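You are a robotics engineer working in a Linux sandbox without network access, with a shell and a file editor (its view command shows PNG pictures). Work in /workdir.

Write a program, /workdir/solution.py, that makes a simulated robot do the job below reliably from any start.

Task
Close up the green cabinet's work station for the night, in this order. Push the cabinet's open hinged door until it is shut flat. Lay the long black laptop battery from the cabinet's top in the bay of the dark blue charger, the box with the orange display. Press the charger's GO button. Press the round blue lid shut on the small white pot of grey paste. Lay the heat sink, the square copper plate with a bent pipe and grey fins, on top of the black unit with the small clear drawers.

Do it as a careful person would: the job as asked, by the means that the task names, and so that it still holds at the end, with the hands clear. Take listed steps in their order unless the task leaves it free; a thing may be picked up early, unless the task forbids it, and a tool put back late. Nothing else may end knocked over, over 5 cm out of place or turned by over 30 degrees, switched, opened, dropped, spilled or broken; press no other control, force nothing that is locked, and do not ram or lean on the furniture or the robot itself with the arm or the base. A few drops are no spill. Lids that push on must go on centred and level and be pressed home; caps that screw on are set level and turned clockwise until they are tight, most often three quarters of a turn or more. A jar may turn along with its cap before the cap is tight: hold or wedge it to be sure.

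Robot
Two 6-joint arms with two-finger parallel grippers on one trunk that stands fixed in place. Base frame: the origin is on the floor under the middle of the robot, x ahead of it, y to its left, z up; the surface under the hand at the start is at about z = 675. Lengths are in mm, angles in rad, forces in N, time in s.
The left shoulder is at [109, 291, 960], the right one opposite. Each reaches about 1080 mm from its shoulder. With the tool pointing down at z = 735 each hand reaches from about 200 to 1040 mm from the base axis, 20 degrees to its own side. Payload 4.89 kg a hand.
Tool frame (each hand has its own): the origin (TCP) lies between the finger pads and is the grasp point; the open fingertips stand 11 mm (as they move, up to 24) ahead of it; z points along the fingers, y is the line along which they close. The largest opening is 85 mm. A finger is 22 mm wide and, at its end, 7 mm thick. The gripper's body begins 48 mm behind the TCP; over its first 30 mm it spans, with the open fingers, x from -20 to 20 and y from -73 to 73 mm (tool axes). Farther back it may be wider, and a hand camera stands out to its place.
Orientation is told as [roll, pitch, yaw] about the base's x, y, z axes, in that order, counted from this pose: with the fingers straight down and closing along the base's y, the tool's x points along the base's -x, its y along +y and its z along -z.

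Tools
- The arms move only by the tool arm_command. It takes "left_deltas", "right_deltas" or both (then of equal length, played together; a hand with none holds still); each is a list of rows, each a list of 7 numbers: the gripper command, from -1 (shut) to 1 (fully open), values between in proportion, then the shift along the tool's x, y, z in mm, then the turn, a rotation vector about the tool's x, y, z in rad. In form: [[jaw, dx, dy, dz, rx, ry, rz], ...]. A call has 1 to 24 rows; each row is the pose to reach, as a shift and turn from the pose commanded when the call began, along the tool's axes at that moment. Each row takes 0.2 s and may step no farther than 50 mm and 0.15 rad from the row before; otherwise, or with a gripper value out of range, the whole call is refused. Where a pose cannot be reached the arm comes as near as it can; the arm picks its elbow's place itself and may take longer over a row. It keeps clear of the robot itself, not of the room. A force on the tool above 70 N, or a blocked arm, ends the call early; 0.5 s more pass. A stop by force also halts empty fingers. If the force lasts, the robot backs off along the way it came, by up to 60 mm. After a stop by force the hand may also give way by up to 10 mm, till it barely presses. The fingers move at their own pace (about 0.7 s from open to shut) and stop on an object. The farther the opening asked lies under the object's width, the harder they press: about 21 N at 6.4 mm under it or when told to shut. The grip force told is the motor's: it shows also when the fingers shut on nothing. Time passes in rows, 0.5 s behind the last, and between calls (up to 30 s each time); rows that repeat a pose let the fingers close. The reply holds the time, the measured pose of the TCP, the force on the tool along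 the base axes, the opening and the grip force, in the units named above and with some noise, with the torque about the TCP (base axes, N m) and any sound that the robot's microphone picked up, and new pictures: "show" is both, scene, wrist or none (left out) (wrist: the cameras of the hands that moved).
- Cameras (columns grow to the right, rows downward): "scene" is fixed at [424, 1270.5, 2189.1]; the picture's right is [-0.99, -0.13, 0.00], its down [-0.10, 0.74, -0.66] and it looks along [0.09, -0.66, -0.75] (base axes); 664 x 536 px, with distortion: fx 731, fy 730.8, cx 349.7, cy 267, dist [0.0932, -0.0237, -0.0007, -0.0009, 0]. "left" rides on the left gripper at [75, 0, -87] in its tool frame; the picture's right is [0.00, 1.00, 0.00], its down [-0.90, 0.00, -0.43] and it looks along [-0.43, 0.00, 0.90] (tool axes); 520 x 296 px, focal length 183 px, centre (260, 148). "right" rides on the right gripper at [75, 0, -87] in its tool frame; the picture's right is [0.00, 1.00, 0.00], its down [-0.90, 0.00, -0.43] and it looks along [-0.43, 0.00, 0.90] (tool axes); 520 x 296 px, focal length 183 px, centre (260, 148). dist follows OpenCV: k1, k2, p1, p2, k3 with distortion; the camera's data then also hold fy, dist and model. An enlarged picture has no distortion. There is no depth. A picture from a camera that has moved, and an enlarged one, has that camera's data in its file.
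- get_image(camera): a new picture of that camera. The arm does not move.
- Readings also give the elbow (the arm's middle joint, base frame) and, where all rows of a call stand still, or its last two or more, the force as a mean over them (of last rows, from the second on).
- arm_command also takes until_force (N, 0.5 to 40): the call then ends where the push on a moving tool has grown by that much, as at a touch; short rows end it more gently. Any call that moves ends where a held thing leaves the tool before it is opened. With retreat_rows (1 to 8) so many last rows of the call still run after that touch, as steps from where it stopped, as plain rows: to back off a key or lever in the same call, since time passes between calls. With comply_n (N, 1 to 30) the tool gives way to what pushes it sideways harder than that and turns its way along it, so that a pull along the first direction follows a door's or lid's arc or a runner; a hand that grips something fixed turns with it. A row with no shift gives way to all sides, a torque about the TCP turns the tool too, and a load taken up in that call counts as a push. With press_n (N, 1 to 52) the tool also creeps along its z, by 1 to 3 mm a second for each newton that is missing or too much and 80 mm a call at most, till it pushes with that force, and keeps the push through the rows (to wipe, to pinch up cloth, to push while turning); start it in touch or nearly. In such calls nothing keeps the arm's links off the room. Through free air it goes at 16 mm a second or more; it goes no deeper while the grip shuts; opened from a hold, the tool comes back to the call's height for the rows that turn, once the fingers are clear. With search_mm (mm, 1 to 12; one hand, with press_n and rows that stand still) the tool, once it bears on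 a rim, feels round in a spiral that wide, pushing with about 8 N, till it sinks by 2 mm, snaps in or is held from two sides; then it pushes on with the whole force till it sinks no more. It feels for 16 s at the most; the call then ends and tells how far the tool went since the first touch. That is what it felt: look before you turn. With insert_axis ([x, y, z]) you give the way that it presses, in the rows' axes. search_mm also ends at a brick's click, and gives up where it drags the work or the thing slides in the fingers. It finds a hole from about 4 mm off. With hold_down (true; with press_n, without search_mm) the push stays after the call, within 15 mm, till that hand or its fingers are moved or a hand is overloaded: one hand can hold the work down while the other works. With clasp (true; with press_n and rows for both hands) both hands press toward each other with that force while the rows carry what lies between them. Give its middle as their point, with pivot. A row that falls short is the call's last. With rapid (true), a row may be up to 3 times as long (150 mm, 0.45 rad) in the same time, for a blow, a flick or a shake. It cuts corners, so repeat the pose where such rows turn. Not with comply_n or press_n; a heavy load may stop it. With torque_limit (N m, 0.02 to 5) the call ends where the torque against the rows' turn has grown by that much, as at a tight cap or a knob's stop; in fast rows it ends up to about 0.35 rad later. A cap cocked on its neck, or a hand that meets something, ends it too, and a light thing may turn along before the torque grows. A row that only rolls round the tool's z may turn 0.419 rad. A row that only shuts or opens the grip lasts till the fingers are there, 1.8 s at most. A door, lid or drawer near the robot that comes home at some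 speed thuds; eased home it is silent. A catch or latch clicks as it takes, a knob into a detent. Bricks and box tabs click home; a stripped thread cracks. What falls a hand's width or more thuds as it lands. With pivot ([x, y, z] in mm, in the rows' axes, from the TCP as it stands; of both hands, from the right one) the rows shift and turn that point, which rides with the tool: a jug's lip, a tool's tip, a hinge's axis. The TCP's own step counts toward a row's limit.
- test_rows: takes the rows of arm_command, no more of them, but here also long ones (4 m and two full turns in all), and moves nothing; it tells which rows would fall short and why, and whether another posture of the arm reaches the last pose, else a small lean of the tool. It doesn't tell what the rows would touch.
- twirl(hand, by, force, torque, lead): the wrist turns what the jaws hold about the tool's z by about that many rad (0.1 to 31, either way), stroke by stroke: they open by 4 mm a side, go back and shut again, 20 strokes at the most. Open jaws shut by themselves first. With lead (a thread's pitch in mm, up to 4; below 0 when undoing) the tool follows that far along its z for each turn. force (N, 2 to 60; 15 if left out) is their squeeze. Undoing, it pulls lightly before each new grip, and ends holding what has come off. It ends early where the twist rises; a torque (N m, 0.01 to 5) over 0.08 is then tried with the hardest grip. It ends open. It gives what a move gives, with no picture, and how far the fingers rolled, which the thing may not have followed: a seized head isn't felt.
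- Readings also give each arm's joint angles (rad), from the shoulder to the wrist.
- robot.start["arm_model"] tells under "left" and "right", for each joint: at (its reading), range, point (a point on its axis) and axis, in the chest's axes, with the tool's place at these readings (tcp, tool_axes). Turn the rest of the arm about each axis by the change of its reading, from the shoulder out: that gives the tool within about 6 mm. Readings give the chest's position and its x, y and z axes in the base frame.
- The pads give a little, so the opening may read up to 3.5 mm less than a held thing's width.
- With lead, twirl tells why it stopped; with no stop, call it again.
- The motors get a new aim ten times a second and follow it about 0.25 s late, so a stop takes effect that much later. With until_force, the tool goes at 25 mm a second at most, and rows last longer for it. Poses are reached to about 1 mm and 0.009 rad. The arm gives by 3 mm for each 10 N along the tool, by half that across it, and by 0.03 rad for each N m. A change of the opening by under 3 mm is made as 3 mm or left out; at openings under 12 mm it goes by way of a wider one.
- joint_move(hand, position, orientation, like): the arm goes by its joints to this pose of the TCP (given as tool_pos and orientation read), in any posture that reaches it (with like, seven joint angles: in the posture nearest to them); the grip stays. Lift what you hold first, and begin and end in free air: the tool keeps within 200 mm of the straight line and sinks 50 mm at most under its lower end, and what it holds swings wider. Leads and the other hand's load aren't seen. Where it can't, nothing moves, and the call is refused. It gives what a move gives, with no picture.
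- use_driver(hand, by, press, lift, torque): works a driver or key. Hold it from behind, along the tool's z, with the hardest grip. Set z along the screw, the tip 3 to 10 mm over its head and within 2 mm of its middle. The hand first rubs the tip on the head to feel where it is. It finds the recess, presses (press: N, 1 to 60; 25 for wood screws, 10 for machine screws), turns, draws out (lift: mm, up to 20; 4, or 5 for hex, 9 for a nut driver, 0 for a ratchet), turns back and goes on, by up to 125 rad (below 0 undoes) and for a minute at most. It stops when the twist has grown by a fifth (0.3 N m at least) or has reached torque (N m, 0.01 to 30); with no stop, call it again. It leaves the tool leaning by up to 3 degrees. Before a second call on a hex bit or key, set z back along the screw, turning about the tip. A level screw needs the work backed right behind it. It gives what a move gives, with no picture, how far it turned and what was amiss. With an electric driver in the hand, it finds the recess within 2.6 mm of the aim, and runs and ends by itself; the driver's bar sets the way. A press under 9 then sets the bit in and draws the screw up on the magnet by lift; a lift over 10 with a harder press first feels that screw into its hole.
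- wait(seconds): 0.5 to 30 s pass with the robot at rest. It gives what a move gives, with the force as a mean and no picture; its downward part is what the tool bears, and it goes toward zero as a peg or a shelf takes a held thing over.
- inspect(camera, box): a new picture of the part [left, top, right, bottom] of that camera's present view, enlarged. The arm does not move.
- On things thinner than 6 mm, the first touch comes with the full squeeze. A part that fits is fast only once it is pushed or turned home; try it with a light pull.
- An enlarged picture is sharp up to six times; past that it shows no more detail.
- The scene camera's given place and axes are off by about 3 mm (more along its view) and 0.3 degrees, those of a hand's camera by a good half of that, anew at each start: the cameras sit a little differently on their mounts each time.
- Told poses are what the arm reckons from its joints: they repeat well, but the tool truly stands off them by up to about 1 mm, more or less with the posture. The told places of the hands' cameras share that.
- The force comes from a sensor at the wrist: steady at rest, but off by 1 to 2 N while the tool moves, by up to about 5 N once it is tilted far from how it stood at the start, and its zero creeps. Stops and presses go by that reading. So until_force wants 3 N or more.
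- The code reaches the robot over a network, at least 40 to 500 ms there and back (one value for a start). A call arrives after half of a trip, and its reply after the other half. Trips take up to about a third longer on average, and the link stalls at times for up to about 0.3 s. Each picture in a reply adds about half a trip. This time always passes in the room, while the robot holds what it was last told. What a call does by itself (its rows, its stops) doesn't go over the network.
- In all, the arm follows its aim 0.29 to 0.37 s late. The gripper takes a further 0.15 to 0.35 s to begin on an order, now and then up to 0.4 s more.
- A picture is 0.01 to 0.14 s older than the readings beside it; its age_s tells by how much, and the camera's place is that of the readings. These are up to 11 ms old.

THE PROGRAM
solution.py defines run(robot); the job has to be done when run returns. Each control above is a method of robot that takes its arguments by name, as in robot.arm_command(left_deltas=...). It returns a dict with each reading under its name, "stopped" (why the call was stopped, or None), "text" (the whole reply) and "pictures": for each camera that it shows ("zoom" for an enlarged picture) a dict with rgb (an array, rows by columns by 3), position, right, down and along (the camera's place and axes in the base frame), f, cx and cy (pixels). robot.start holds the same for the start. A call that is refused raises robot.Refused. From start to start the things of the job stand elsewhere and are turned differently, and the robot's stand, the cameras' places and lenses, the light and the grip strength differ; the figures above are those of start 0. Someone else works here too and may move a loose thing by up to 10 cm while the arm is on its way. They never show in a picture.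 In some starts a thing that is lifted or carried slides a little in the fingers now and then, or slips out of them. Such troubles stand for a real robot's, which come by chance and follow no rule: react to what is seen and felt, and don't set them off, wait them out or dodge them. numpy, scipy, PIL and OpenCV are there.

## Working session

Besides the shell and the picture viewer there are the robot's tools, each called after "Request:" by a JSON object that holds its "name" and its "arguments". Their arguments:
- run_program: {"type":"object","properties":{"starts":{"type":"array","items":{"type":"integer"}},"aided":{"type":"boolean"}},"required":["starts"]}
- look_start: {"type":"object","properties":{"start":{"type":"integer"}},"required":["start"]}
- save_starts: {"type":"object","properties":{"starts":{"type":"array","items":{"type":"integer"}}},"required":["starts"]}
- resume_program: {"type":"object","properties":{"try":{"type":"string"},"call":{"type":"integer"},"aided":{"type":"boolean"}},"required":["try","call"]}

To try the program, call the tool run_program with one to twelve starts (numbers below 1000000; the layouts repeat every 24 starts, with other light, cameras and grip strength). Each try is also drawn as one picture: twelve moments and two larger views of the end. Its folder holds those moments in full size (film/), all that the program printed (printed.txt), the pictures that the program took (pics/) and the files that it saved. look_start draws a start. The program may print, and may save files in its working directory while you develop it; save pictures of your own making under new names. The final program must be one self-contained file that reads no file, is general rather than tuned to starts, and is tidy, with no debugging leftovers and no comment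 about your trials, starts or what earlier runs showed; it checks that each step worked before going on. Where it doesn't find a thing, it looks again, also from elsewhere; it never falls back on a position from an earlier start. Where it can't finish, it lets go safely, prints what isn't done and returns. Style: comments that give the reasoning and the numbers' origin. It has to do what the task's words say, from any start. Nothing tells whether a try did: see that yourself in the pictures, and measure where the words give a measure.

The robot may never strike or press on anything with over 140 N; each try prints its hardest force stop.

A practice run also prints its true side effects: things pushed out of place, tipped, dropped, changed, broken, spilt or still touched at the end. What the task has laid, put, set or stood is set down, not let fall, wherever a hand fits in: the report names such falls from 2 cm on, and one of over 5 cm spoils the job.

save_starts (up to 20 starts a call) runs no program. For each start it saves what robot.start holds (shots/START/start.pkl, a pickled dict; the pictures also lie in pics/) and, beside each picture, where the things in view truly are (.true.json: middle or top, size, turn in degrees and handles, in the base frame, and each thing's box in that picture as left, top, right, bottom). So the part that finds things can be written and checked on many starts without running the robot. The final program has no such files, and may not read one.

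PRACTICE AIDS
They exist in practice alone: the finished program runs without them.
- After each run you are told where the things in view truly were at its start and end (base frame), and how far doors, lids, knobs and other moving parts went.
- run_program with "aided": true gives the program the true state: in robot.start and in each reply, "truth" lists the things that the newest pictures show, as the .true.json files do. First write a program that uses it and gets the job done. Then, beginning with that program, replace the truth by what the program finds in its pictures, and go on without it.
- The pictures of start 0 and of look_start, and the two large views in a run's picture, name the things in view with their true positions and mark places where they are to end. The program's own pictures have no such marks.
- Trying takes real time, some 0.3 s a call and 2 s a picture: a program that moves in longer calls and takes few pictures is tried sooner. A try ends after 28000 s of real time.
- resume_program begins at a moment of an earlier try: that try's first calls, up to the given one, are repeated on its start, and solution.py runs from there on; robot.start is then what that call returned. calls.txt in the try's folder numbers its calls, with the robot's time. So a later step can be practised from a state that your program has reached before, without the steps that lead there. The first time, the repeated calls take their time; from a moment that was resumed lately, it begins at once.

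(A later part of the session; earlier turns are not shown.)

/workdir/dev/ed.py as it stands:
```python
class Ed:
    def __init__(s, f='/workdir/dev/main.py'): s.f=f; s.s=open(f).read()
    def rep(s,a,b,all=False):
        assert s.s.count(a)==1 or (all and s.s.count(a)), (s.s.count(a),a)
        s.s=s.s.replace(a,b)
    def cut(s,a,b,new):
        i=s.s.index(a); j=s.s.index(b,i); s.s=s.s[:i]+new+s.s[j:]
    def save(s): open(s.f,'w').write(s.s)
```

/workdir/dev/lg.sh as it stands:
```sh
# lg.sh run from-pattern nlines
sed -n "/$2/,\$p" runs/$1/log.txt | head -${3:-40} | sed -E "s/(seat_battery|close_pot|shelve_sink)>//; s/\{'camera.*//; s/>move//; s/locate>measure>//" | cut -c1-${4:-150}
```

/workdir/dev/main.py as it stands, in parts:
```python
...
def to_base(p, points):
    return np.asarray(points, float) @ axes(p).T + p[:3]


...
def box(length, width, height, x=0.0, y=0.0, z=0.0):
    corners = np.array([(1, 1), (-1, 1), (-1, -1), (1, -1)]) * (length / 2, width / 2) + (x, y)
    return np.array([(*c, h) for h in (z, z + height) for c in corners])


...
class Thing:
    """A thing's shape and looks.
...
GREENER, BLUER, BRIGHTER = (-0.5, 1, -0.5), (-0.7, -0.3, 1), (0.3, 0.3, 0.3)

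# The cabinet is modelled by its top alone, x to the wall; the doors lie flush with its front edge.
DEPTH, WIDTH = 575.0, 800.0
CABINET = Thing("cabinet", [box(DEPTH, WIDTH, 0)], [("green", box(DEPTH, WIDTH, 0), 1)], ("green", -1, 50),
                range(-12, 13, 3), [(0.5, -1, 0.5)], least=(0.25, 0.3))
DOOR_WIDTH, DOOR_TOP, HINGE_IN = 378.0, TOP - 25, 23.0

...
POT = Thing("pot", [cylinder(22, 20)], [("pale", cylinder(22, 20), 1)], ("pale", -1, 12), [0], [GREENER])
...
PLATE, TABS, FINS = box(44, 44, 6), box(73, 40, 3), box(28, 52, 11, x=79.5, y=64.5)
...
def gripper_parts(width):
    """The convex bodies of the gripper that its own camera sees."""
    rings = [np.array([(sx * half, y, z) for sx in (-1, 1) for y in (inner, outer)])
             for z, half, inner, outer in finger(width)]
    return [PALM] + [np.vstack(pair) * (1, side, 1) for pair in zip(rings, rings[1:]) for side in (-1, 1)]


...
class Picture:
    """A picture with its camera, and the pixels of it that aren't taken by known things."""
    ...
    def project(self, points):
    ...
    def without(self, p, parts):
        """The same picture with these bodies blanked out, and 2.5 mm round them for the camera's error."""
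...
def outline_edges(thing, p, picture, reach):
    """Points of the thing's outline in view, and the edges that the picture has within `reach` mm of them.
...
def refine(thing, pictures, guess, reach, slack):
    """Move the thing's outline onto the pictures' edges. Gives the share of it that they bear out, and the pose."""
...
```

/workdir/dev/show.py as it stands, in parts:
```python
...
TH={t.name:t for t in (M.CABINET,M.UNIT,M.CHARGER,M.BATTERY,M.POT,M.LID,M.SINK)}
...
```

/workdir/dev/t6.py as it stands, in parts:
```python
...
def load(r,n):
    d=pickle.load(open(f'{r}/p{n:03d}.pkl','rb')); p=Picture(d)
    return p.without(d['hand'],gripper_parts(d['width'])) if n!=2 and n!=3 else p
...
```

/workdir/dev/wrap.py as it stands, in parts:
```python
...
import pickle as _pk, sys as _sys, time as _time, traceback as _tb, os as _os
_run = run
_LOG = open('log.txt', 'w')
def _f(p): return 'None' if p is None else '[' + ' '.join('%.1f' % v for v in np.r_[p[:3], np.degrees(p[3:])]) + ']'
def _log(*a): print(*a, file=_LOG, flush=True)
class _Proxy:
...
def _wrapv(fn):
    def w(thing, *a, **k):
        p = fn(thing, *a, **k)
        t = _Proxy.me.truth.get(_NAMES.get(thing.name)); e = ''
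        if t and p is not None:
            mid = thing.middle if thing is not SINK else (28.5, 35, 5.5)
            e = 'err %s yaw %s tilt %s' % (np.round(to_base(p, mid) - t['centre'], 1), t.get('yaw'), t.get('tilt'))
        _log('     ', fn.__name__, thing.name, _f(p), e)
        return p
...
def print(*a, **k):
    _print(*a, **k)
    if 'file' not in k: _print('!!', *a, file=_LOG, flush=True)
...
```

```bash
cd /workdir && python3 - <<'E'
import sys; sys.path.insert(0,'dev')
from ed import Ed
e=Ed()
e.rep('''# The cabinet is modelled by its top alone, x to the wall; the doors lie flush with its front edge.
''','''# The cabinet is modelled by its top alone, x to the wall; the doors lie flush with its front edge.
# The cloth and the drawer unit cover much of the right half, so the left half counts more.
''')
e.rep('''CABINET = Thing("cabinet", [box(DEPTH, WIDTH, 0)], [("green", box(DEPTH, WIDTH, 0), 1)], ("green", -1, 50),
                range(-12, 13, 3), [(0.5, -1, 0.5)], least=(0.25, 0.3))''','''CABINET = Thing("cabinet", [box(DEPTH, WIDTH, 0)],
                [("green", box(DEPTH, WIDTH, 0), 0.3), ("green", box(DEPTH, WIDTH / 2, 0, y=WIDTH / 4), 0.7)],
                ("green", -1, 50), range(-12, 13, 3), [(0.5, -1, 0.5)], least=(0.25, 0.3))''')
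e.save()
e=Ed('/workdir/dev/wrap.py')
e.rep('''        _log('     ', fn.__name__, thing.name, _f(p), e)''','''        _log('     ', fn.__name__, thing.name, _f(p), 'score %.2f' % _SCORE[0], e)''')
e.rep('''_run = run
''','''_run = run
_SCORE = [0]
''')
e.save()
E
cat > dev/build.sh <<'E'
cd /workdir
if [ "$1" = final ]; then cp dev/main.py solution.py; else
sed -E 's/^    return found$/    _SCORE[0] = best; return found/; s/^    return p if agree > /    _SCORE[0] = agree; return p if agree > /' dev/main.py | cat - dev/wrap.py $1 > solution.py; fi
python3 -c "import solution" && rm -f log.txt
E
cat > dev/marg.py <<'E'
# lowest scores and largest errors per kind of look
import sys,glob,re,collections,numpy as np
R=collections.defaultdict(list)
for r in sorted(sum((glob.glob('/workdir/runs/'+g) for g in sys.argv[1:]),[])):
    who=n=''
    for l in open(r+'/log.txt'):
        m=re.match(r'(\d+) (\S+) (get_image|inspect)',l)
        if m: n,who=m.group(1),m.group(2)
        m=re.match(r' +(search|fit) ([a-z ]+?) (None|\[.*?\]) score (\S+)(?: err \[(.*?)\])?',l)
        if m:
            kind=next((k for k in ('align','lift','shelved','survey','take>measure','locate','furniture') if k in who),who)
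            e=np.hypot(*[float(v) for v in m.group(5).split()][:2]) if m.group(5) else 0
            R[kind,m.group(1),m.group(2)].append((0 if m.group(3)=='None' and m.group(1)=='search' else float(m.group(4)),e,re.sub(r'.*runs/(\d+)_start',r'\1_',r)+'/'+n))
for k in sorted(R):
    v=sorted(set(R[k])); w=max(v,key=lambda x:x[1])
    print(*k,len(v),'med %.2f'%v[len(v)//2][0],'low',*['%.2f(%s)'%(x[0],x[2]) for x in v[:3]],'maxerr %.0f(%s)'%w[1:] if w[1] else '')
E
sh dev/build.sh; grep -c _SCORE solution.py
```

```text
4
```

Request:
{"name": "run_program", "arguments": {"starts": [77,78,79,80,81,82,83,84], "aided": true}}

```text
start 77: the program ran to its end; ended at 219 s after 121 calls; force stops 0; side effects: none; picture: runs/023_start77/film.png
truly, at the start (base frame, mm): green cabinet left door middle [436.0, 293.0, 341.0], turned to 15.0 degrees (shut 0.0, open 100.0); high-capacity spare battery middle [797.0, 83.0, 684.0], turned -114.0 degrees; battery charger bay top [654.0, 100.0, 693.0], turned -90.0 degrees; charge button middle [606.0, 20.0, 707.0], slid to -0.0 (shut 0.0, open 2.0); thermal paste pot middle [682.0, 265.0, 685.0], turned 17.0 degrees; copper heat sink middle [859.0, 327.0, 680.0], turned -74.0 degrees; small parts cabinet top top [920.0, -90.0, 975.0], turned -90.0 degrees
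truly, at the end (base frame, mm): green cabinet left door middle [485.0, 288.0, 341.0], turned to -0.0 degrees (shut 0.0, open 100.0); high-capacity spare battery middle [652.0, 106.0, 703.0], turned -90.0 degrees; battery charger bay top [654.0, 108.0, 693.0], turned -90.0 degrees; charge button middle [605.0, 27.0, 707.0], slid to -0.0 (shut 0.0, open 2.0); thermal paste pot middle [683.0, 265.0, 685.0], turned 17.0 degrees; copper heat sink middle [928.0, -3.0, 980.0], turned -135.0 degrees; small parts cabinet top top [920.0, -90.0, 975.0], turned -90.0 degrees; paste pot lid middle [683.0, 265.0, 693.0], turned -31.0 degrees; top left small parts cabinet drawer middle [915.0, 55.0, 923.0], slid to 0.0 (shut 0.0, open 125.0); plastic paste spreader middle [583.0, 314.0, 678.0], turned -10.0 degrees; battery charger middle [637.0, 108.0, 690.0], turned -90.0 degrees; second left small parts cabinet drawer middle [915.0, 55.0, 850.0], slid to 0.0 (shut 0.0, open 125.0); wireless card middle [881.0, 55.0, 761.0], turned -90.0 degrees; top second small parts cabinet drawer middle [915.0, -42.0, 923.0], slid to 0.0 (shut 0.0, open 125.0); battery charger plug middle [1044.0, 200.0, 860.0], turned -90.0 degrees; third left small parts cabinet drawer middle [915.0, 55.0, 777.0], slid to 0.0 (shut 0.0, open 125.0)
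truly, parts that move: green cabinet left door turns from 0 (shut) to 100 (open) degrees: 15 at the start, -0 to 15 on the way, -0 at the end; charge button slides from 0 (shut) to 2 (open) mm: -0 at the start, -0 to 1.4 on the way, -0 at the end; top left small parts cabinet drawer slides from 0 (shut) to 125 (open) mm: 0 at the start, 0 to 0 on the way, 0 at the end; second left small parts cabinet drawer slides from 0 (shut) to 125 (open) mm: 0 at the start, 0 to 0 on the way, 0 at the end; top second small parts cabinet drawer slides from 0 (shut) to 125 (open) mm: 0 at the start, 0 to 0 on the way, 0 at the end; green cabinet right door turns from 0 (shut) to 100 (open) degrees: 0 at the start, 0 to 0 on the way, 0 at the end; third left small parts cabinet drawer slides from 0 (shut) to 125 (open) mm: 0 at the start, 0 to 0 on the way, 0 at the end; second second small parts cabinet drawer slides from 0 (shut) to 125 (open) mm: 0 at the start, 0 to 0 on the way, 0 at the end
All done.

start 78: the program ran to its end; ended at 238 s after 133 calls; force stops 0; side effects: none; picture: runs/023_start78/film.png
truly, at the start (base frame, mm): green cabinet left door middle [436.0, 343.0, 341.0], turned to 15.0 degrees (shut 0.0, open 100.0); high-capacity spare battery middle [786.0, 119.0, 687.0], turned 71.0 degrees; battery charger bay top [655.0, 150.0, 693.0], turned -90.0 degrees; charge button middle [606.0, 70.0, 707.0], slid to -0.0 (shut 0.0, open 2.0); thermal paste pot middle [700.0, 350.0, 685.0], turned -90.0 degrees; copper heat sink middle [968.0, 364.0, 680.0], turned -106.0 degrees; small parts cabinet top top [920.0, -40.0, 975.0], turned -90.0 degrees
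truly, at the end (base frame, mm): green cabinet left door middle [485.0, 338.0, 341.0], turned to -0.0 degrees (shut 0.0, open 100.0); high-capacity spare battery middle [657.0, 148.0, 703.0], turned -90.0 degrees; battery charger bay top [655.0, 146.0, 693.0], turned -90.0 degrees; charge button middle [606.0, 66.0, 707.0], slid to -0.0 (shut 0.0, open 2.0); thermal paste pot middle [701.0, 350.0, 685.0], turned -90.0 degrees; copper heat sink middle [925.0, 11.0, 980.0], turned -135.0 degrees; paste pot lid middle [701.0, 350.0, 693.0], turned -90.0 degrees; top left small parts cabinet drawer middle [915.0, 105.0, 923.0], slid to 0.0 (shut 0.0, open 125.0); plastic paste spreader middle [583.0, 364.0, 678.0], turned -10.0 degrees; second left small parts cabinet drawer middle [915.0, 105.0, 850.0], slid to 0.0 (shut 0.0, open 125.0); battery charger middle [638.0, 146.0, 690.0], turned -90.0 degrees; wireless card middle [881.0, 105.0, 761.0], turned -90.0 degrees; top second small parts cabinet drawer middle [915.0, 8.0, 923.0], slid to 0.0 (shut 0.0, open 125.0); battery charger plug middle [1044.0, 250.0, 860.0], turned -90.0 degrees
truly, parts that move: green cabinet left door turns from 0 (shut) to 100 (open) degrees: 15 at the start, -0 to 15 on the way, -0 at the end; charge button slides from 0 (shut) to 2 (open) mm: -0 at the start, -0 to 1.4 on the way, -0 at the end; top left small parts cabinet drawer slides from 0 (shut) to 125 (open) mm: 0 at the start, 0 to 0 on the way, 0 at the end; second left small parts cabinet drawer slides from 0 (shut) to 125 (open) mm: 0 at the start, 0 to 0 on the way, 0 at the end; top second small parts cabinet drawer slides from 0 (shut) to 125 (open) mm: 0 at the start, 0 to 0 on the way, 0 at the end; green cabinet right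 door turns from 0 (shut) to 100 (open) degrees: 0 at the start, 0 to 0 on the way, 0 at the end; third left small parts cabinet drawer slides from 0 (shut) to 125 (open) mm: 0 at the start, 0 to 0 on the way, 0 at the end; second second small parts cabinet drawer slides from 0 (shut) to 125 (open) mm: 0 at the start, 0 to 0 on the way, 0 at the end
press the lid on the pot: the lid isn't where it was
All done.

start 79: the program ran to its end; ended at 277 s after 147 calls; force stops 0; side effects: none; picture: runs/023_start79/film.png
truly, at the start (base frame, mm): green cabinet left door middle [436.0, 343.0, 341.0], turned to 15.0 degrees (shut 0.0, open 100.0); high-capacity spare battery middle [828.0, 189.0, 684.0], turned -174.0 degrees; battery charger bay top [655.0, 150.0, 693.0], turned -90.0 degrees; charge button middle [606.0, 70.0, 707.0], slid to -0.0 (shut 0.0, open 2.0); thermal paste pot middle [536.0, 290.0, 685.0], turned -101.0 degrees; copper heat sink middle [836.0, 341.0, 680.0], turned -90.0 degrees; small parts cabinet top top [920.0, -40.0, 975.0], turned -90.0 degrees
truly, at the end (base frame, mm): green cabinet left door middle [485.0, 338.0, 341.0], turned to -0.0 degrees (shut 0.0, open 100.0); high-capacity spare battery middle [655.0, 148.0, 703.0], turned -90.0 degrees; battery charger bay top [654.0, 148.0, 693.0], turned -90.0 degrees; charge button middle [604.0, 68.0, 707.0], slid to -0.0 (shut 0.0, open 2.0); thermal paste pot middle [537.0, 290.0, 685.0], turned -101.0 degrees; copper heat sink middle [927.0, 8.0, 980.0], turned -135.0 degrees; small parts cabinet top top [920.0, -40.0, 975.0], turned -90.0 degrees; top left small parts cabinet drawer middle [915.0, 105.0, 923.0], slid to 0.0 (shut 0.0, open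 125.0); paste pot lid middle [537.0, 290.0, 693.0], turned -60.0 degrees; plastic paste spreader middle [583.0, 364.0, 678.0], turned -10.0 degrees; second left small parts cabinet drawer middle [915.0, 105.0, 850.0], slid to 0.0 (shut 0.0, open 125.0); battery charger middle [637.0, 148.0, 690.0], turned -90.0 degrees; wireless card middle [881.0, 105.0, 761.0], turned -90.0 degrees; top second small parts cabinet drawer middle [915.0, 8.0, 923.0], slid to 0.0 (shut 0.0, open 125.0); battery charger plug middle [1044.0, 250.0, 860.0], turned -90.0 degrees; third left small parts cabinet drawer middle [915.0, 105.0, 777.0], slid to 0.0 (shut 0.0, open 125.0)
truly, parts that move: green cabinet left door turns from 0 (shut) to 100 (open) degrees: 15 at the start, -0 to 15 on the way, -0 at the end; charge button slides from 0 (shut) to 2 (open) mm: -0 at the start, -0 to 1.5 on the way, -0 at the end; top left small parts cabinet drawer slides from 0 (shut) to 125 (open) mm: 0 at the start, 0 to 0 on the way, 0 at the end; second left small parts cabinet drawer slides from 0 (shut) to 125 (open) mm: 0 at the start, 0 to 0 on the way, 0 at the end; green cabinet right door turns from 0 (shut) to 100 (open) degrees: 0 at the start, 0 to 0 on the way, 0 at the end; top second small parts cabinet drawer slides from 0 (shut) to 125 (open) mm: 0 at the start, 0 to 0 on the way, 0 at the end; third left small parts cabinet drawer slides from 0 (shut) to 125 (open) mm: 0 at the start, 0 to 0 on the way, 0 at the end; second second small parts cabinet drawer slides from 0 (shut) to 125 (open) mm: 0 at the start, 0 to 0 on the way, 0 at the end
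lay the heat sink on the unit: the heat sink slipped out of the fingers
lay the heat sink on the unit: the fingers didn't close on the heat sink
All done.

start 80: the program ran to its end; ended at 245 s after 152 calls; force stops 0; side effects: none; picture: runs/023_start80/film.png
truly, at the start (base frame, mm): green cabinet left door middle [436.0, 243.0, 341.0], turned to 15.0 degrees (shut 0.0, open 100.0); high-capacity spare battery middle [803.0, 39.0, 688.0], turned -85.0 degrees; battery charger bay top [655.0, 50.0, 693.0], turned -90.0 degrees; charge button middle [606.0, -30.0, 707.0], slid to -0.0 (shut 0.0, open 2.0); thermal paste pot middle [751.0, 219.0, 685.0], turned -177.0 degrees; copper heat sink middle [954.0, 262.0, 680.0], turned -15.0 degrees; small parts cabinet top top [920.0, -140.0, 975.0], turned -90.0 degrees; top third small parts cabinet drawer middle [915.0, -189.0, 923.0], slid to 0.0 (shut 0.0, open 125.0); top second small parts cabinet drawer middle [915.0, -92.0, 923.0], slid to 0.0 (shut 0.0, open 125.0)
truly, at the end (base frame, mm): green cabinet left door middle [485.0, 238.0, 341.0], turned to -0.0 degrees (shut 0.0, open 100.0); high-capacity spare battery middle [653.0, 52.0, 703.0], turned -90.0 degrees; battery charger bay top [655.0, 54.0, 693.0], turned -90.0 degrees; charge button middle [606.0, -26.0, 707.0], slid to -0.0 (shut 0.0, open 2.0); thermal paste pot middle [753.0, 218.0, 685.0], turned -177.0 degrees; copper heat sink middle [923.0, -22.0, 980.0], turned -74.0 degrees; top left small parts cabinet drawer middle [915.0, 5.0, 923.0], slid to 0.0 (shut 0.0, open 125.0); paste pot lid middle [753.0, 218.0, 693.0], turned -90.0 degrees; plastic paste spreader middle [583.0, 264.0, 678.0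], turned -10.0 degrees; second left small parts cabinet drawer middle [915.0, 5.0, 850.0], slid to 0.0 (shut 0.0, open 125.0); battery charger middle [638.0, 54.0, 690.0], turned -90.0 degrees; top second small parts cabinet drawer middle [915.0, -92.0, 923.0], slid to 0.0 (shut 0.0, open 125.0); battery charger plug middle [1044.0, 150.0, 860.0], turned -90.0 degrees
truly, parts that move: green cabinet left door turns from 0 (shut) to 100 (open) degrees: 15 at the start, -0 to 15 on the way, -0 at the end; charge button slides from 0 (shut) to 2 (open) mm: -0 at the start, -0 to 1.5 on the way, -0 at the end; top third small parts cabinet drawer slides from 0 (shut) to 125 (open) mm: 0 at the start, 0 to 0 on the way, 0 at the end; top second small parts cabinet drawer slides from 0 (shut) to 125 (open) mm: 0 at the start, 0 to 0 on the way, 0 at the end; top left small parts cabinet drawer slides from 0 (shut) to 125 (open) mm: 0 at the start, 0 to 0 on the way, 0 at the end; second left small parts cabinet drawer slides from 0 (shut) to 125 (open) mm: 0 at the start, 0 to 0 on the way, 0 at the end; green cabinet right door turns from 0 (shut) to 100 (open) degrees: 0 at the start, 0 to 0 on the way, 0 at the end; third left small parts cabinet drawer slides from 0 (shut) to 125 (open) mm: 0 at the start, 0 to 0 on the way, 0 at the end
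lay the battery in the charger: the battery slipped out of the fingers
lay the heat sink on the unit: the heat sink slipped out of the fingers
All done.

start 81: the program ran to its end; ended at 199 s after 120 calls; force stops 0; side effects: none; picture: runs/023_start81/film.png
truly, at the start (base frame, mm): green cabinet left door middle [436.0, 243.0, 341.0], turned to 15.0 degrees (shut 0.0, open 100.0); high-capacity spare battery middle [797.0, 33.0, 684.0], turned -114.0 degrees; battery charger bay top [654.0, 50.0, 693.0], turned -90.0 degrees; charge button middle [606.0, -30.0, 707.0], slid to -0.0 (shut 0.0, open 2.0); thermal paste pot middle [700.0, 250.0, 685.0], turned -90.0 degrees; copper heat sink middle [958.0, 253.0, 680.0], turned 169.0 degrees; small parts cabinet top top [920.0, -140.0, 975.0], turned -90.0 degrees
truly, at the end (base frame, mm): green cabinet left door middle [485.0, 238.0, 341.0], turned to -0.0 degrees (shut 0.0, open 100.0); high-capacity spare battery middle [654.0, 50.0, 703.0], turned -89.0 degrees; battery charger bay top [655.0, 52.0, 693.0], turned -90.0 degrees; charge button middle [606.0, -28.0, 707.0], slid to -0.0 (shut 0.0, open 2.0); thermal paste pot middle [701.0, 250.0, 685.0], turned -90.0 degrees; copper heat sink middle [925.0, -92.0, 980.0], turned -136.0 degrees; small parts cabinet top top [920.0, -140.0, 975.0], turned -90.0 degrees; paste pot lid middle [701.0, 250.0, 693.0], turned -90.0 degrees; top left small parts cabinet drawer middle [915.0, 5.0, 923.0], slid to 0.0 (shut 0.0, open 125.0); plastic paste spreader middle [583.0, 264.0, 678.0], turned -10.0 degrees; second left small parts cabinet drawer middle [915.0, 5.0, 850.0], slid to 0.0 (shut 0.0, open 125.0); battery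 charger middle [638.0, 52.0, 690.0], turned -90.0 degrees; top second small parts cabinet drawer middle [915.0, -92.0, 923.0], slid to 0.0 (shut 0.0, open 125.0); battery charger plug middle [1044.0, 150.0, 860.0], turned -90.0 degrees; third left small parts cabinet drawer middle [915.0, 5.0, 777.0], slid to 0.0 (shut 0.0, open 125.0)
truly, parts that move: green cabinet left door turns from 0 (shut) to 100 (open) degrees: 15 at the start, -0 to 15 on the way, -0 at the end; charge button slides from 0 (shut) to 2 (open) mm: -0 at the start, -0 to 1.4 on the way, -0 at the end; top left small parts cabinet drawer slides from 0 (shut) to 125 (open) mm: 0 at the start, 0 to 0 on the way, 0 at the end; second left small parts cabinet drawer slides from 0 (shut) to 125 (open) mm: 0 at the start, 0 to 0 on the way, 0 at the end; top second small parts cabinet drawer slides from 0 (shut) to 125 (open) mm: 0 at the start, 0 to 0 on the way, 0 at the end; green cabinet right door turns from 0 (shut) to 100 (open) degrees: 0 at the start, 0 to 0 on the way, 0 at the end; third left small parts cabinet drawer slides from 0 (shut) to 125 (open) mm: 0 at the start, 0 to 0 on the way, 0 at the end; second second small parts cabinet drawer slides from 0 (shut) to 125 (open) mm: 0 at the start, 0 to 0 on the way, 0 at the end
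All done.

start 82: the program ran to its end; ended at 229 s after 118 calls; force stops 0; side effects: none; picture: runs/023_start82/film.png
truly, at the start (base frame, mm): green cabinet left door middle [436.0, 243.0, 341.0], turned to 15.0 degrees (shut 0.0, open 100.0); high-capacity spare battery middle [880.0, 99.0, 684.0], turned 6.0 degrees; battery charger bay top [655.0, 50.0, 693.0], turned -90.0 degrees; charge button middle [606.0, -30.0, 707.0], slid to -0.0 (shut 0.0, open 2.0); thermal paste pot middle [520.0, 186.0, 685.0], turned 60.0 degrees; copper heat sink middle [968.0, 261.0, 680.0], turned -68.0 degrees; small parts cabinet top top [920.0, -140.0, 975.0], turned -90.0 degrees
truly, at the end (base frame, mm): green cabinet left door middle [485.0, 238.0, 341.0], turned to -0.0 degrees (shut 0.0, open 100.0); high-capacity spare battery middle [654.0, 51.0, 703.0], turned -90.0 degrees; battery charger bay top [656.0, 53.0, 693.0], turned -90.0 degrees; charge button middle [607.0, -27.0, 707.0], slid to -0.0 (shut 0.0, open 2.0); thermal paste pot middle [521.0, 187.0, 685.0], turned 60.0 degrees; copper heat sink middle [928.0, -23.0, 980.0], turned -74.0 degrees; small parts cabinet top top [920.0, -140.0, 975.0], turned -90.0 degrees; top left small parts cabinet drawer middle [915.0, 6.0, 923.0], slid to 0.0 (shut 0.0, open 125.0); paste pot lid middle [521.0, 187.0, 693.0], turned -60.0 degrees; plastic paste spreader middle [582.0, 265.0, 678.0], turned -10.0 degrees; second left small parts cabinet drawer middle [915.0, 6.0, 850.0], slid to 0.0 (shut 0.0, open 125.0); battery charger middle [639.0, 53.0, 690.0], turned -90.0 degrees; wireless card middle [881.0, 6.0, 761.0], turned -90.0 degrees; top second small parts cabinet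 drawer middle [915.0, -91.0, 923.0], slid to 0.0 (shut 0.0, open 125.0); battery charger plug middle [1044.0, 150.0, 860.0], turned -90.0 degrees; third left small parts cabinet drawer middle [915.0, 6.0, 777.0], slid to 0.0 (shut 0.0, open 125.0)
truly, parts that move: green cabinet left door turns from 0 (shut) to 100 (open) degrees: 15 at the start, -0 to 15 on the way, -0 at the end; charge button slides from 0 (shut) to 2 (open) mm: -0 at the start, -0 to 1.5 on the way, -0 at the end; top left small parts cabinet drawer slides from 0 (shut) to 125 (open) mm: 0 at the start, 0 to 0 on the way, 0 at the end; second left small parts cabinet drawer slides from 0 (shut) to 125 (open) mm: 0 at the start, 0 to 0 on the way, 0 at the end; top second small parts cabinet drawer slides from 0 (shut) to 125 (open) mm: 0 at the start, 0 to 0 on the way, 0 at the end; green cabinet right door turns from 0 (shut) to 100 (open) degrees: 0 at the start, 0 to 0 on the way, 0 at the end; third left small parts cabinet drawer slides from 0 (shut) to 125 (open) mm: 0 at the start, 0 to 0 on the way, 0 at the end; second second small parts cabinet drawer slides from 0 (shut) to 125 (open) mm: 0 at the start, 0 to 0 on the way, 0 at the end
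All done.

start 83: the program ran to its end; ended at 197 s after 123 calls; force stops 0; side effects: none; picture: runs/023_start83/film.png
truly, at the start (base frame, mm): green cabinet left door middle [436.0, 343.0, 341.0], turned to 15.0 degrees (shut 0.0, open 100.0); high-capacity spare battery middle [779.0, 116.0, 687.0], turned -96.0 degrees; battery charger bay top [655.0, 150.0, 693.0], turned -90.0 degrees; charge button middle [606.0, 70.0, 707.0], slid to -0.0 (shut 0.0, open 2.0); thermal paste pot middle [685.0, 318.0, 685.0], turned -53.0 degrees; copper heat sink middle [912.0, 371.0, 680.0], turned -100.0 degrees; small parts cabinet top top [920.0, -40.0, 975.0], turned -90.0 degrees
truly, at the end (base frame, mm): green cabinet left door middle [485.0, 338.0, 341.0], turned to -0.0 degrees (shut 0.0, open 100.0); high-capacity spare battery middle [652.0, 151.0, 703.0], turned -89.0 degrees; battery charger bay top [654.0, 153.0, 693.0], turned -89.0 degrees; charge button middle [606.0, 72.0, 707.0], slid to -0.0 (shut 0.0, open 2.0); thermal paste pot middle [686.0, 317.0, 685.0], turned -52.0 degrees; copper heat sink middle [927.0, 13.0, 980.0], turned -135.0 degrees; paste pot lid middle [686.0, 317.0, 693.0], turned -60.0 degrees; top left small parts cabinet drawer middle [915.0, 105.0, 923.0], slid to 0.0 (shut 0.0, open 125.0); plastic paste spreader middle [583.0, 364.0, 678.0], turned -10.0 degrees; second left small parts cabinet drawer middle [915.0, 105.0, 850.0], slid to 0.0 (shut 0.0, open 125.0); battery charger middle [637.0, 152.0, 690.0], turned -89.0 degrees; top second small parts cabinet drawer middle [915.0, 8.0, 923.0], slid to 0.0 (shut 0.0, open 125.0); battery charger plug middle [1044.0, 250.0, 860.0],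 turned -90.0 degrees; third left small parts cabinet drawer middle [915.0, 105.0, 777.0], slid to 0.0 (shut 0.0, open 125.0)
truly, parts that move: green cabinet left door turns from 0 (shut) to 100 (open) degrees: 15 at the start, -0 to 15 on the way, -0 at the end; charge button slides from 0 (shut) to 2 (open) mm: -0 at the start, -0 to 1.5 on the way, -0 at the end; top left small parts cabinet drawer slides from 0 (shut) to 125 (open) mm: 0 at the start, 0 to 0 on the way, 0 at the end; second left small parts cabinet drawer slides from 0 (shut) to 125 (open) mm: 0 at the start, 0 to 0 on the way, 0 at the end; top second small parts cabinet drawer slides from 0 (shut) to 125 (open) mm: 0 at the start, 0 to 0 on the way, 0 at the end; green cabinet right door turns from 0 (shut) to 100 (open) degrees: 0 at the start, 0 to 0 on the way, 0 at the end; third left small parts cabinet drawer slides from 0 (shut) to 125 (open) mm: 0 at the start, 0 to 0 on the way, 0 at the end; second second small parts cabinet drawer slides from 0 (shut) to 125 (open) mm: 0 at the start, 0 to 0 on the way, 0 at the end
All done.

start 84: the program ran to its end; ended at 272 s after 127 calls; force stops 0; side effects: none; picture: runs/023_start84/film.png
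truly, at the start (base frame, mm): green cabinet left door middle [436.0, 293.0, 341.0], turned to 15.0 degrees (shut 0.0, open 100.0); high-capacity spare battery middle [944.0, 141.0, 684.0], turned -5.0 degrees; battery charger bay top [655.0, 100.0, 693.0], turned -90.0 degrees; charge button middle [606.0, 20.0, 707.0], slid to -0.0 (shut 0.0, open 2.0); thermal paste pot middle [700.0, 300.0, 685.0], turned -90.0 degrees; copper heat sink middle [842.0, 308.0, 680.0], turned 8.0 degrees; small parts cabinet top top [920.0, -90.0, 975.0], turned -90.0 degrees
truly, at the end (base frame, mm): green cabinet left door middle [485.0, 288.0, 341.0], turned to -0.0 degrees (shut 0.0, open 100.0); high-capacity spare battery middle [652.0, 101.0, 703.0], turned -90.0 degrees; battery charger bay top [654.0, 102.0, 693.0], turned -90.0 degrees; charge button middle [606.0, 21.0, 708.0], slid to -0.0 (shut 0.0, open 2.0); thermal paste pot middle [702.0, 300.0, 685.0], turned -90.0 degrees; copper heat sink middle [913.0, -41.0, 980.0], turned 45.0 degrees; paste pot lid middle [702.0, 300.0, 693.0], turned -90.0 degrees; top left small parts cabinet drawer middle [915.0, 55.0, 923.0], slid to 0.0 (shut 0.0, open 125.0); plastic paste spreader middle [583.0, 314.0, 678.0], turned -10.0 degrees; battery charger middle [637.0, 102.0, 690.0], turned -90.0 degrees; second left small parts cabinet drawer middle [915.0, 55.0, 850.0], slid to 0.0 (shut 0.0, open 125.0); wireless card middle [881.0, 55.0, 761.0], turned -90.0 degrees; top second small parts cabinet drawer middle [915.0, -42.0, 923.0], slid to 0.0 (shut 0.0, open 125.0); battery charger plug middle [1044.0, 200.0, 860.0], turned -90.0 degrees
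truly, parts that move: green cabinet left door turns from 0 (shut) to 100 (open) degrees: 15 at the start, -0 to 15 on the way, -0 at the end; charge button slides from 0 (shut) to 2 (open) mm: -0 at the start, -0 to 1.5 on the way, -0 at the end; top left small parts cabinet drawer slides from 0 (shut) to 125 (open) mm: 0 at the start, 0 to 0 on the way, 0 at the end; second left small parts cabinet drawer slides from 0 (shut) to 125 (open) mm: 0 at the start, 0 to 0 on the way, 0 at the end; green cabinet right door turns from 0 (shut) to 100 (open) degrees: 0 at the start, 0 to 0 on the way, 0 at the end; top second small parts cabinet drawer slides from 0 (shut) to 125 (open) mm: 0 at the start, 0 to 0 on the way, 0 at the end; third left small parts cabinet drawer slides from 0 (shut) to 125 (open) mm: 0 at the start, 0 to 0 on the way, 0 at the end; second second small parts cabinet drawer slides from 0 (shut) to 125 (open) mm: 0 at the start, 0 to 0 on the way, 0 at the end
All done.
```

```bash
cd /workdir && python3 dev/marg.py '023*'
```

```text
align fit battery 8 med 0.99 low 0.63(023_83/43) 0.64(023_77/47) 0.97(023_78/47) maxerr 6(023_83/43)
align fit charger 8 med 0.60 low 0.48(023_79/43) 0.55(023_78/47) 0.58(023_82/44) maxerr 3(023_77/47)
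align fit lid 8 med 1.00 low 1.00(023_80/106) 1.00(023_83/92) 1.00(023_77/90) maxerr 4(023_78/102)
align fit pot 8 med 1.00 low 1.00(023_80/106) 1.00(023_77/90) 1.00(023_83/92) maxerr 3(023_81/89)
furniture fit cabinet 8 med 0.57 low 0.47(023_81/7) 0.47(023_83/7) 0.48(023_82/7) 
furniture fit drawer unit 8 med 0.89 low 0.63(023_83/8) 0.84(023_78/8) 0.85(023_80/8) 
furniture search cabinet 16 med 0.66 low 0.54(023_79/3) 0.64(023_81/3) 0.64(023_82/3) 
furniture search drawer unit 8 med 3.39 low 3.31(023_80/7) 3.38(023_78/7) 3.39(023_77/7) 
lift fit battery 8 med 0.96 low 0.83(023_79/41) 0.95(023_77/45) 0.95(023_82/41) maxerr 6(023_83/41)
lift fit lid 8 med 1.00 low 1.00(023_80/104) 1.00(023_83/90) 1.00(023_78/100) maxerr 4(023_84/94)
locate fit battery 26 med 0.86 low 0.45(023_78/63) 0.46(023_77/60) 0.47(023_80/53) maxerr 6(023_82/57)
locate fit charger 17 med 0.96 low 0.95(023_78/63) 0.95(023_83/20) 0.95(023_77/60) maxerr 4(023_79/20)
locate fit heat sink 11 med 0.77 low 0.55(023_78/117) 0.66(023_84/111) 0.69(023_83/107) maxerr 3(023_79/101)
locate fit lid 11 med 1.00 low 0.49(023_78/87) 0.50(023_78/80) 0.50(023_78/82) maxerr 4(023_84/83)
locate fit pot 8 med 1.00 low 0.55(023_78/93) 0.65(023_84/87) 0.90(023_80/97) maxerr 3(023_84/87)
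locate search battery 39 med 0.75 low 0.62(023_80/22) 0.63(023_80/34) 0.63(023_83/34) maxerr 9(023_83/62)
locate search charger 34 med 1.10 low 1.06(023_83/62) 1.06(023_77/60) 1.06(023_83/20) maxerr 6(023_83/20)
locate search heat sink 22 med 0.87 low 0.82(023_82/102) 0.82(023_84/111) 0.82(023_82/102) maxerr 4(023_82/102)
locate search lid 22 med 0.79 low 0.73(023_83/79) 0.75(023_83/79) 0.76(023_82/74) maxerr 4(023_83/79)
locate search pot 15 med 0.84 low 0.80(023_79/77) 0.81(023_83/83) 0.82(023_83/83) maxerr 4(023_79/77)
shelved search heat sink 11 med 0.65 low 0.00(023_79/113) 0.00(023_79/127) 0.00(023_80/132) maxerr 8(023_84/125)
survey search battery 9 med 0.66 low 0.55(023_80/18) 0.59(023_84/18) 0.61(023_82/18) maxerr 8(023_80/51)
survey search charger 9 med 1.08 low 1.06(023_80/51) 1.07(023_77/18) 1.07(023_83/18) maxerr 4(023_84/18)
survey search heat sink 29 med 0.63 low 0.55(023_82/100) 0.55(023_82/18) 0.56(023_82/72) maxerr 4(023_78/18)
survey search lid 18 med 0.62 low 0.57(023_82/72) 0.58(023_83/77) 0.59(023_78/18) maxerr 4(023_84/18)
survey search pot 17 med 0.89 low 0.86(023_80/51) 0.87(023_80/18) 0.87(023_80/95) maxerr 4(023_84/85)
take>measure fit battery 16 med 0.96 low 0.69(023_84/34) 0.88(023_82/36) 0.88(023_82/24) maxerr 7(023_83/24)
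take>measure fit heat sink 11 med 0.80 low 0.55(023_78/119) 0.66(023_80/138) 0.66(023_80/123) maxerr 4(023_81/106)
take>measure fit lid 8 med 1.00 low 0.51(023_78/95) 0.71(023_84/89) 0.98(023_83/85) maxerr 3(023_81/82)
take>measure search battery 24 med 0.70 low 0.00(023_77/25) 0.00(023_81/24) 0.00(023_84/34) maxerr 6(023_84/46)
take>measure search heat sink 22 med 0.84 low 0.67(023_84/113) 0.68(023_84/113) 0.69(023_82/104) maxerr 6(023_84/113)
take>measure search lid 16 med 0.81 low 0.75(023_83/85) 0.76(023_83/85) 0.79(023_82/80) maxerr 4(023_81/82)
```

```bash
cd /workdir && sh dev/lg.sh 023_start78 "close_pot" 60 130 | grep -E "fit|look|!!" | head -24; python3 dev/show.py dev/m.png 3 1 runs/023_start78/p080.pkl runs/023_start78/p093.pkl! runs/023_start78/p095.pkl runs/023_start84/p087.pkl runs/023_start84/p089.pkl runs/023_start78/p117.pkl
```

```text
78 survey>overview>look get_image 
80 look inspect 
      fit lid None score 0.50 
82 look inspect 
      fit lid None score 0.50 
!! press the lid on the pot: the lid isn't where it was
85 survey>overview>look get_image 
87 look inspect 
      fit lid None score 0.49 
89 look inspect 
      fit lid [699.6 420.0 675.1 0.0 -0.0 0.2] score 0.51 err [-0.4 -0.   0.1] yaw -90.0 tilt 0
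91 survey>overview>look get_image 
93 look inspect 
      fit pot [699.3 351.7 675.1 0.0 -0.0 0.2] score 0.55 err [-0.7  1.7  0.1] yaw -90.0 tilt 0
95 set_lid>take>measure>look inspect 
      fit lid [700.4 421.0 675.2 -0.0 -0.0 0.2] score 0.51 err [0.4 1.  0.2] yaw -90.0 tilt 0
100 set_lid>take>lift>look get_image 
      fit lid [699.2 423.2 707.7 -0.2 -1.3 0.2] score 1.00 err [0.1 2.2 4.7] yaw -90.0 tilt 0
102 set_lid>align>look inspect 
      fit lid [723.0 311.4 705.3 -0.1 0.4 0.2] score 1.00 err [-1.   3.4  5.3] yaw -90.0 tilt 1
      fit pot [700.0 352.2 680.8 -0.0 -0.0 0.2] score 1.00 err [-0.   2.2  5.8] yaw -90.0 tilt 0
```

View /workdir/dev/m.png

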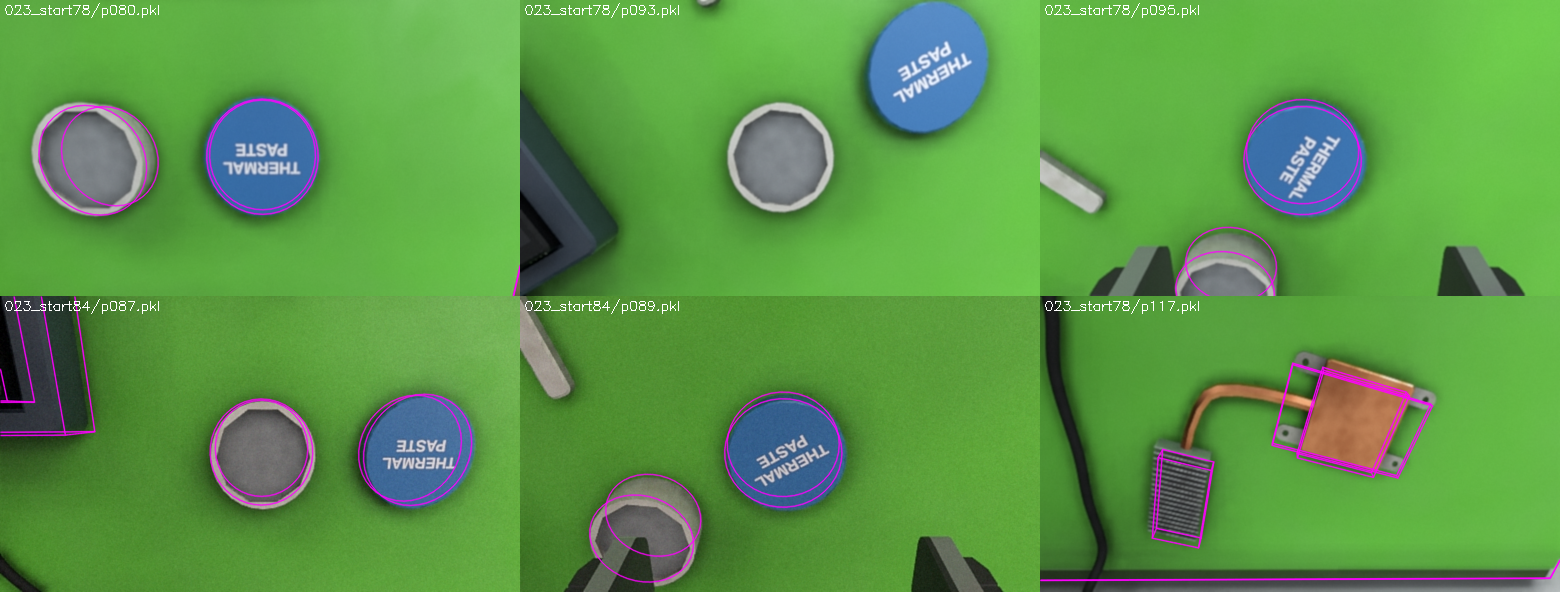

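```bash
cd /workdir && python3 - <<'E'
import sys; sys.path.insert(0,'dev')
from ed import Ed
e=Ed()
e.rep('''    slack:   how far its height, roll and pitch may be from those of lying flat
''','''    slack:   how far its height, roll and pitch may seem to be from those of lying flat; in a close
             picture the height takes up the camera's error along its view
''')
e.rep('''slack=(0.5, 0.003, 0.003),
                 least=(0.4, 0.5)):''','''slack=(1.5, 0.005, 0.005),
                 least=(0.4, 0.5)):''')
e.rep('''[(0.5, -1, 0.5)], least=(0.25, 0.3))''','''[(0.5, -1, 0.5)], slack=STANDING, least=(0.25, 0.3))''')
e.rep('''[BRIGHTER], least=(2.6, 0.5))''','''[BRIGHTER], slack=STANDING, least=(2.6, 0.4))''')
e.rep('''(0.3, 0.3, 0.3)
''','''(0.3, 0.3, 0.3)
STANDING = (0.5, 0.003, 0.003)
''')
e.rep('''[box(108, 240, 0, z=29)], (1, 0.005, 0.005),
                (0.4, 0.35))''','''[box(108, 240, 0, z=29)], least=(0.4, 0.35))''')
e.rep('''[box(44, 44, 0, z=6), FINS], (0.7, 0.005, 0.005),
             (0.4, 0.35))''','''[box(44, 44, 0, z=6), FINS], least=(0.4, 0.35))''')
e.save()
E
python3 dev/t8.py main '019*' '023*' | grep measure | cut -c1-300; python3 dev/t17.py '019_start46' '023_start78' '023_start84' '021_start67' | grep fit | cut -c1-170
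```

```text
measure charger 41 rms 3.0 bad:
measure battery 107 rms 3.6 bad: 019_55/056:8
measure pot 20 rms 2.8 bad:
measure lid 45 rms 2.6 bad:
measure heat sink 63 rms 2.8 bad: 019_46/123:None 019_47/120:None 019_48/115:None 019_50/135:None 019_51/118:None 019_53/121:None 019_54/134:None 019_55/114:None 019_58/116:None 019_60/125:None 019_61/119:None 023_77/119:None 023_78/131:None 023_79/127:None 023_80/150:None 023_81/118:None 023_82/116
align fit battery 4 med 1.00 low: 1.00(019_46/045) 1.00(021_67/059) 1.00(023_78/047) 1.00(023_84/053)
align fit charger 4 med 0.73 low: 0.55(023_78/047) 0.59(019_46/045) 0.73(023_84/053) 0.92(021_67/059)
align fit lid 4 med 1.00 low: 0.92(019_46/095) 1.00(021_67/125) 1.00(023_78/102) 1.00(023_84/096)
align fit pot 4 med 1.00 low: 1.00(019_46/095) 1.00(021_67/125) 1.00(023_78/102) 1.00(023_84/096)
hover fit battery 9 med 0.95 low: 0.34(021_67/053) 0.69(023_84/034) 0.92(023_84/046) 0.94(021_67/037) 0.95(023_78/038)
hover fit heat sink 6 med 0.81 low: 0.68(021_67/142) 0.70(021_67/164) 0.71(021_67/152) 0.81(019_46/112) 0.82(023_78/119)
hover fit lid 5 med 1.00 low: 0.81(021_67/118) 1.00(019_46/088) 1.00(021_67/097) 1.00(023_78/095) 1.00(023_84/089)
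lift fit battery 4 med 0.97 low: 0.96(023_84/051) 0.97(021_67/043) 0.97(023_78/044) 0.99(019_46/042)
lift fit lid 5 med 1.00 low: 1.00(019_46/093) 1.00(021_67/102) 1.00(021_67/123) 1.00(023_78/100) 1.00(023_84/094)
locate fit battery 9 med 0.92 low: 0.82(023_84/022) 0.86(023_84/032) 0.89(023_78/035) 0.91(023_84/044) 0.92(019_46/034)
locate fit charger 9 med 0.95 low: 0.83(021_67/051) 0.94(019_46/020) 0.95(023_78/063) 0.95(021_67/020) 0.95(023_84/066)
locate fit heat sink 6 med 0.79 low: 0.65(021_67/140) 0.69(021_67/160) 0.71(021_67/150) 0.79(023_84/111) 0.83(019_46/110)
locate fit lid 10 med 1.00 low: 1.00(019_46/075) 1.00(019_46/077) 1.00(019_46/082) 1.00(021_67/089) 1.00(021_67/091)
locate fit pot 5 med 0.64 low: 0.56(019_46/086) 0.57(023_78/093) 0.64(021_67/095) 0.65(021_67/116) 1.00(023_84/087)
```

```bash
cd /workdir && cat > dev/t21.py <<'E'
import sys,pickle; sys.path.insert(0,'/workdir/dev')
from main import *
from show import TH
for f in ['023_start78/p093','019_start46/p086','021_start67/p095','023_start84/p087']:
    d=pickle.load(open('runs/'+f+'.pkl','rb')); at={TH[k]:v for k,v in d['at'].items()}
    pic=Picture(d).without(d['hand'],gripper_parts(d['width']))
    a,p=refine(POT,[pic],at[POT],10,None)
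    pts,n,e,st,sc=outline_edges(POT,p,pic,2); m=((pic.project(to_base(p,pts))-e)*n).sum(1)*sc
    print(f,'%.2f z %.1f'%(a,p[2]),m[::len(m)//16].round(1),st[::len(m)//8].round())
E
python3 dev/t21.py
```

```text
023_start78/p093 0.57 z 676.5 [-2.  -2.  -1.6 -1.4 -1.1 -0.7 -0.5 -0.2  0.1  0.   0.2  0.  -0.2 -0.4
 -0.7 -1.1 -1.3 -1.8] [34. 39. 42. 43. 41. 41. 39. 39. 38.]
019_start46/p086 0.56 z 676.1 [-2.2 -2.2 -2.  -1.7 -1.3 -0.9 -0.5 -0.2 -0.   0.1  0.1 -0.  -0.1 -0.4
 -0.9 -1.  -1.4 -1.7] [34. 36. 43. 41. 40. 41. 39. 42. 42.]
021_start67/p095 0.63 z 676.5 [-1.6 -1.4 -1.2 -0.9 -0.6 -0.3 -0.1  0.   0.2  0.1 -0.1 -0.2 -0.5 -0.7
 -1.  -1.3 -1.6] [45. 43. 44. 46. 46. 44. 43. 42. 44.]
023_start84/p087 1.00 z 678.3 [-0.9 -0.8 -0.6 -0.6 -0.5 -0.3 -0.2 -0.1 -0.1 -0.  -0.1 -0.2 -0.2 -0.4
 -0.5 -0.6 -0.7 -0.8] [43. 42. 47. 44. 46. 46. 44. 43. 44.]
```

```bash
cd /workdir && for r in runs/01[89]* runs/02[123]*; do echo -n "$(basename $r | sed s/_start/_/):$(grep -c 'lower_battery>feel' $r/log.txt)/$(grep -c 'lower_battery>slide>feel' $r/log.txt)/$(grep -c 'settle_battery>grip' $r/log.txt) "; done | fold -w 200; echo; grep -h -A2 "lower_battery>align" runs/023*/log.txt runs/019*/log.txt | grep fit | sed -E 's/.*fit ([a-z]+).*err (\[.*\]) yaw.*/\1 \2/' | paste - - 
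```

```text
018_32:2/1/0 018_34:4/1/1 018_39:2/1/0 018_42:2/1/1 018_43:2/1/0 018_44:2/1/0 019_45:2/1/0 019_46:2/1/0 019_47:2/1/0 019_48:2/1/0 019_50:2/1/0 019_51:2/1/0 019_53:2/1/0 019_54:2/1/0 019_55:2/1/0 019_5
8:2/1/0 019_60:2/1/0 019_61:2/1/0 021_62:2/1/2 021_65:2/1/0 021_67:2/1/0 021_68:2/1/0 021_69:2/1/0 022_65:2/1/0 022_67:3/1/0 022_70:2/1/0 022_71:2/1/0 022_73:2/1/0 022_74:3/1/0 022_76:2/1/1 023_77:2/1
/0 023_78:3/1/0 023_79:2/1/0 023_80:0/0/1 023_81:2/1/0 023_82:2/1/0 023_83:4/1/0 023_84:2/1/0 
battery [ 0.8 -2.  -1.2]	charger [ 1.9 -2.5  0.1]
battery [-0.9 -0.6  7.1]	charger [-2.5  0.6  0.1]
battery [ 1.8 -0.3 -0.5]	charger [ 1.9 -0.1  0.1]
battery [ 1.5 -0.9  1.7]	charger [ 2.2 -1.  -0.1]
battery [-3.6  0.2 -2.1]	charger [-1.9  0.4 -0. ]
battery [ 0.3 -1.7 -2.4]	charger [ 2.  -1.4  0.1]
battery [-3.2 -4.7 -4.9]	charger [ 0.2 -2.6  0.2]
battery [-0.2  2.7  1.4]	charger [-1.7  1.4 -0.1]
battery [-1.4 -1.  -3. ]	charger [-0.7  0.1  0.1]
battery [-0.  -3.4  1.7]	charger [-0.8 -1.3 -0.1]
battery [ 0.1 -1.9  2.3]	charger [ 2.3 -0.5 -0. ]
battery [ 0.7 -0.3 -2.2]	charger [ 2.1 -0.3 -0. ]
battery [ 1.  -2.2 -3.6]	charger [ 2.7 -1.2 -0. ]
battery [ 0.7  1.8 -2. ]	charger [1.6 1.6 0.1]
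battery [ 1.5  0.5 -3.4]	charger [ 3.5  1.5 -0.1]
battery [1.8 3.5 5.8]	charger [ 1.6 -5.9  0. ]
battery [ 2.6 -2.7 -2.8]	charger [ 3.5 -3.5 -1.2]
battery [ 1.8 -1.  -4.9]	charger [ 3.2 -0.6  0. ]
battery [ 0.5  0.9 -0.1]	charger [ 1.1  1.  -0.2]
battery [ 0.9 -0.3 -2.1]	charger [ 1.8 -0.5  0. ]
```

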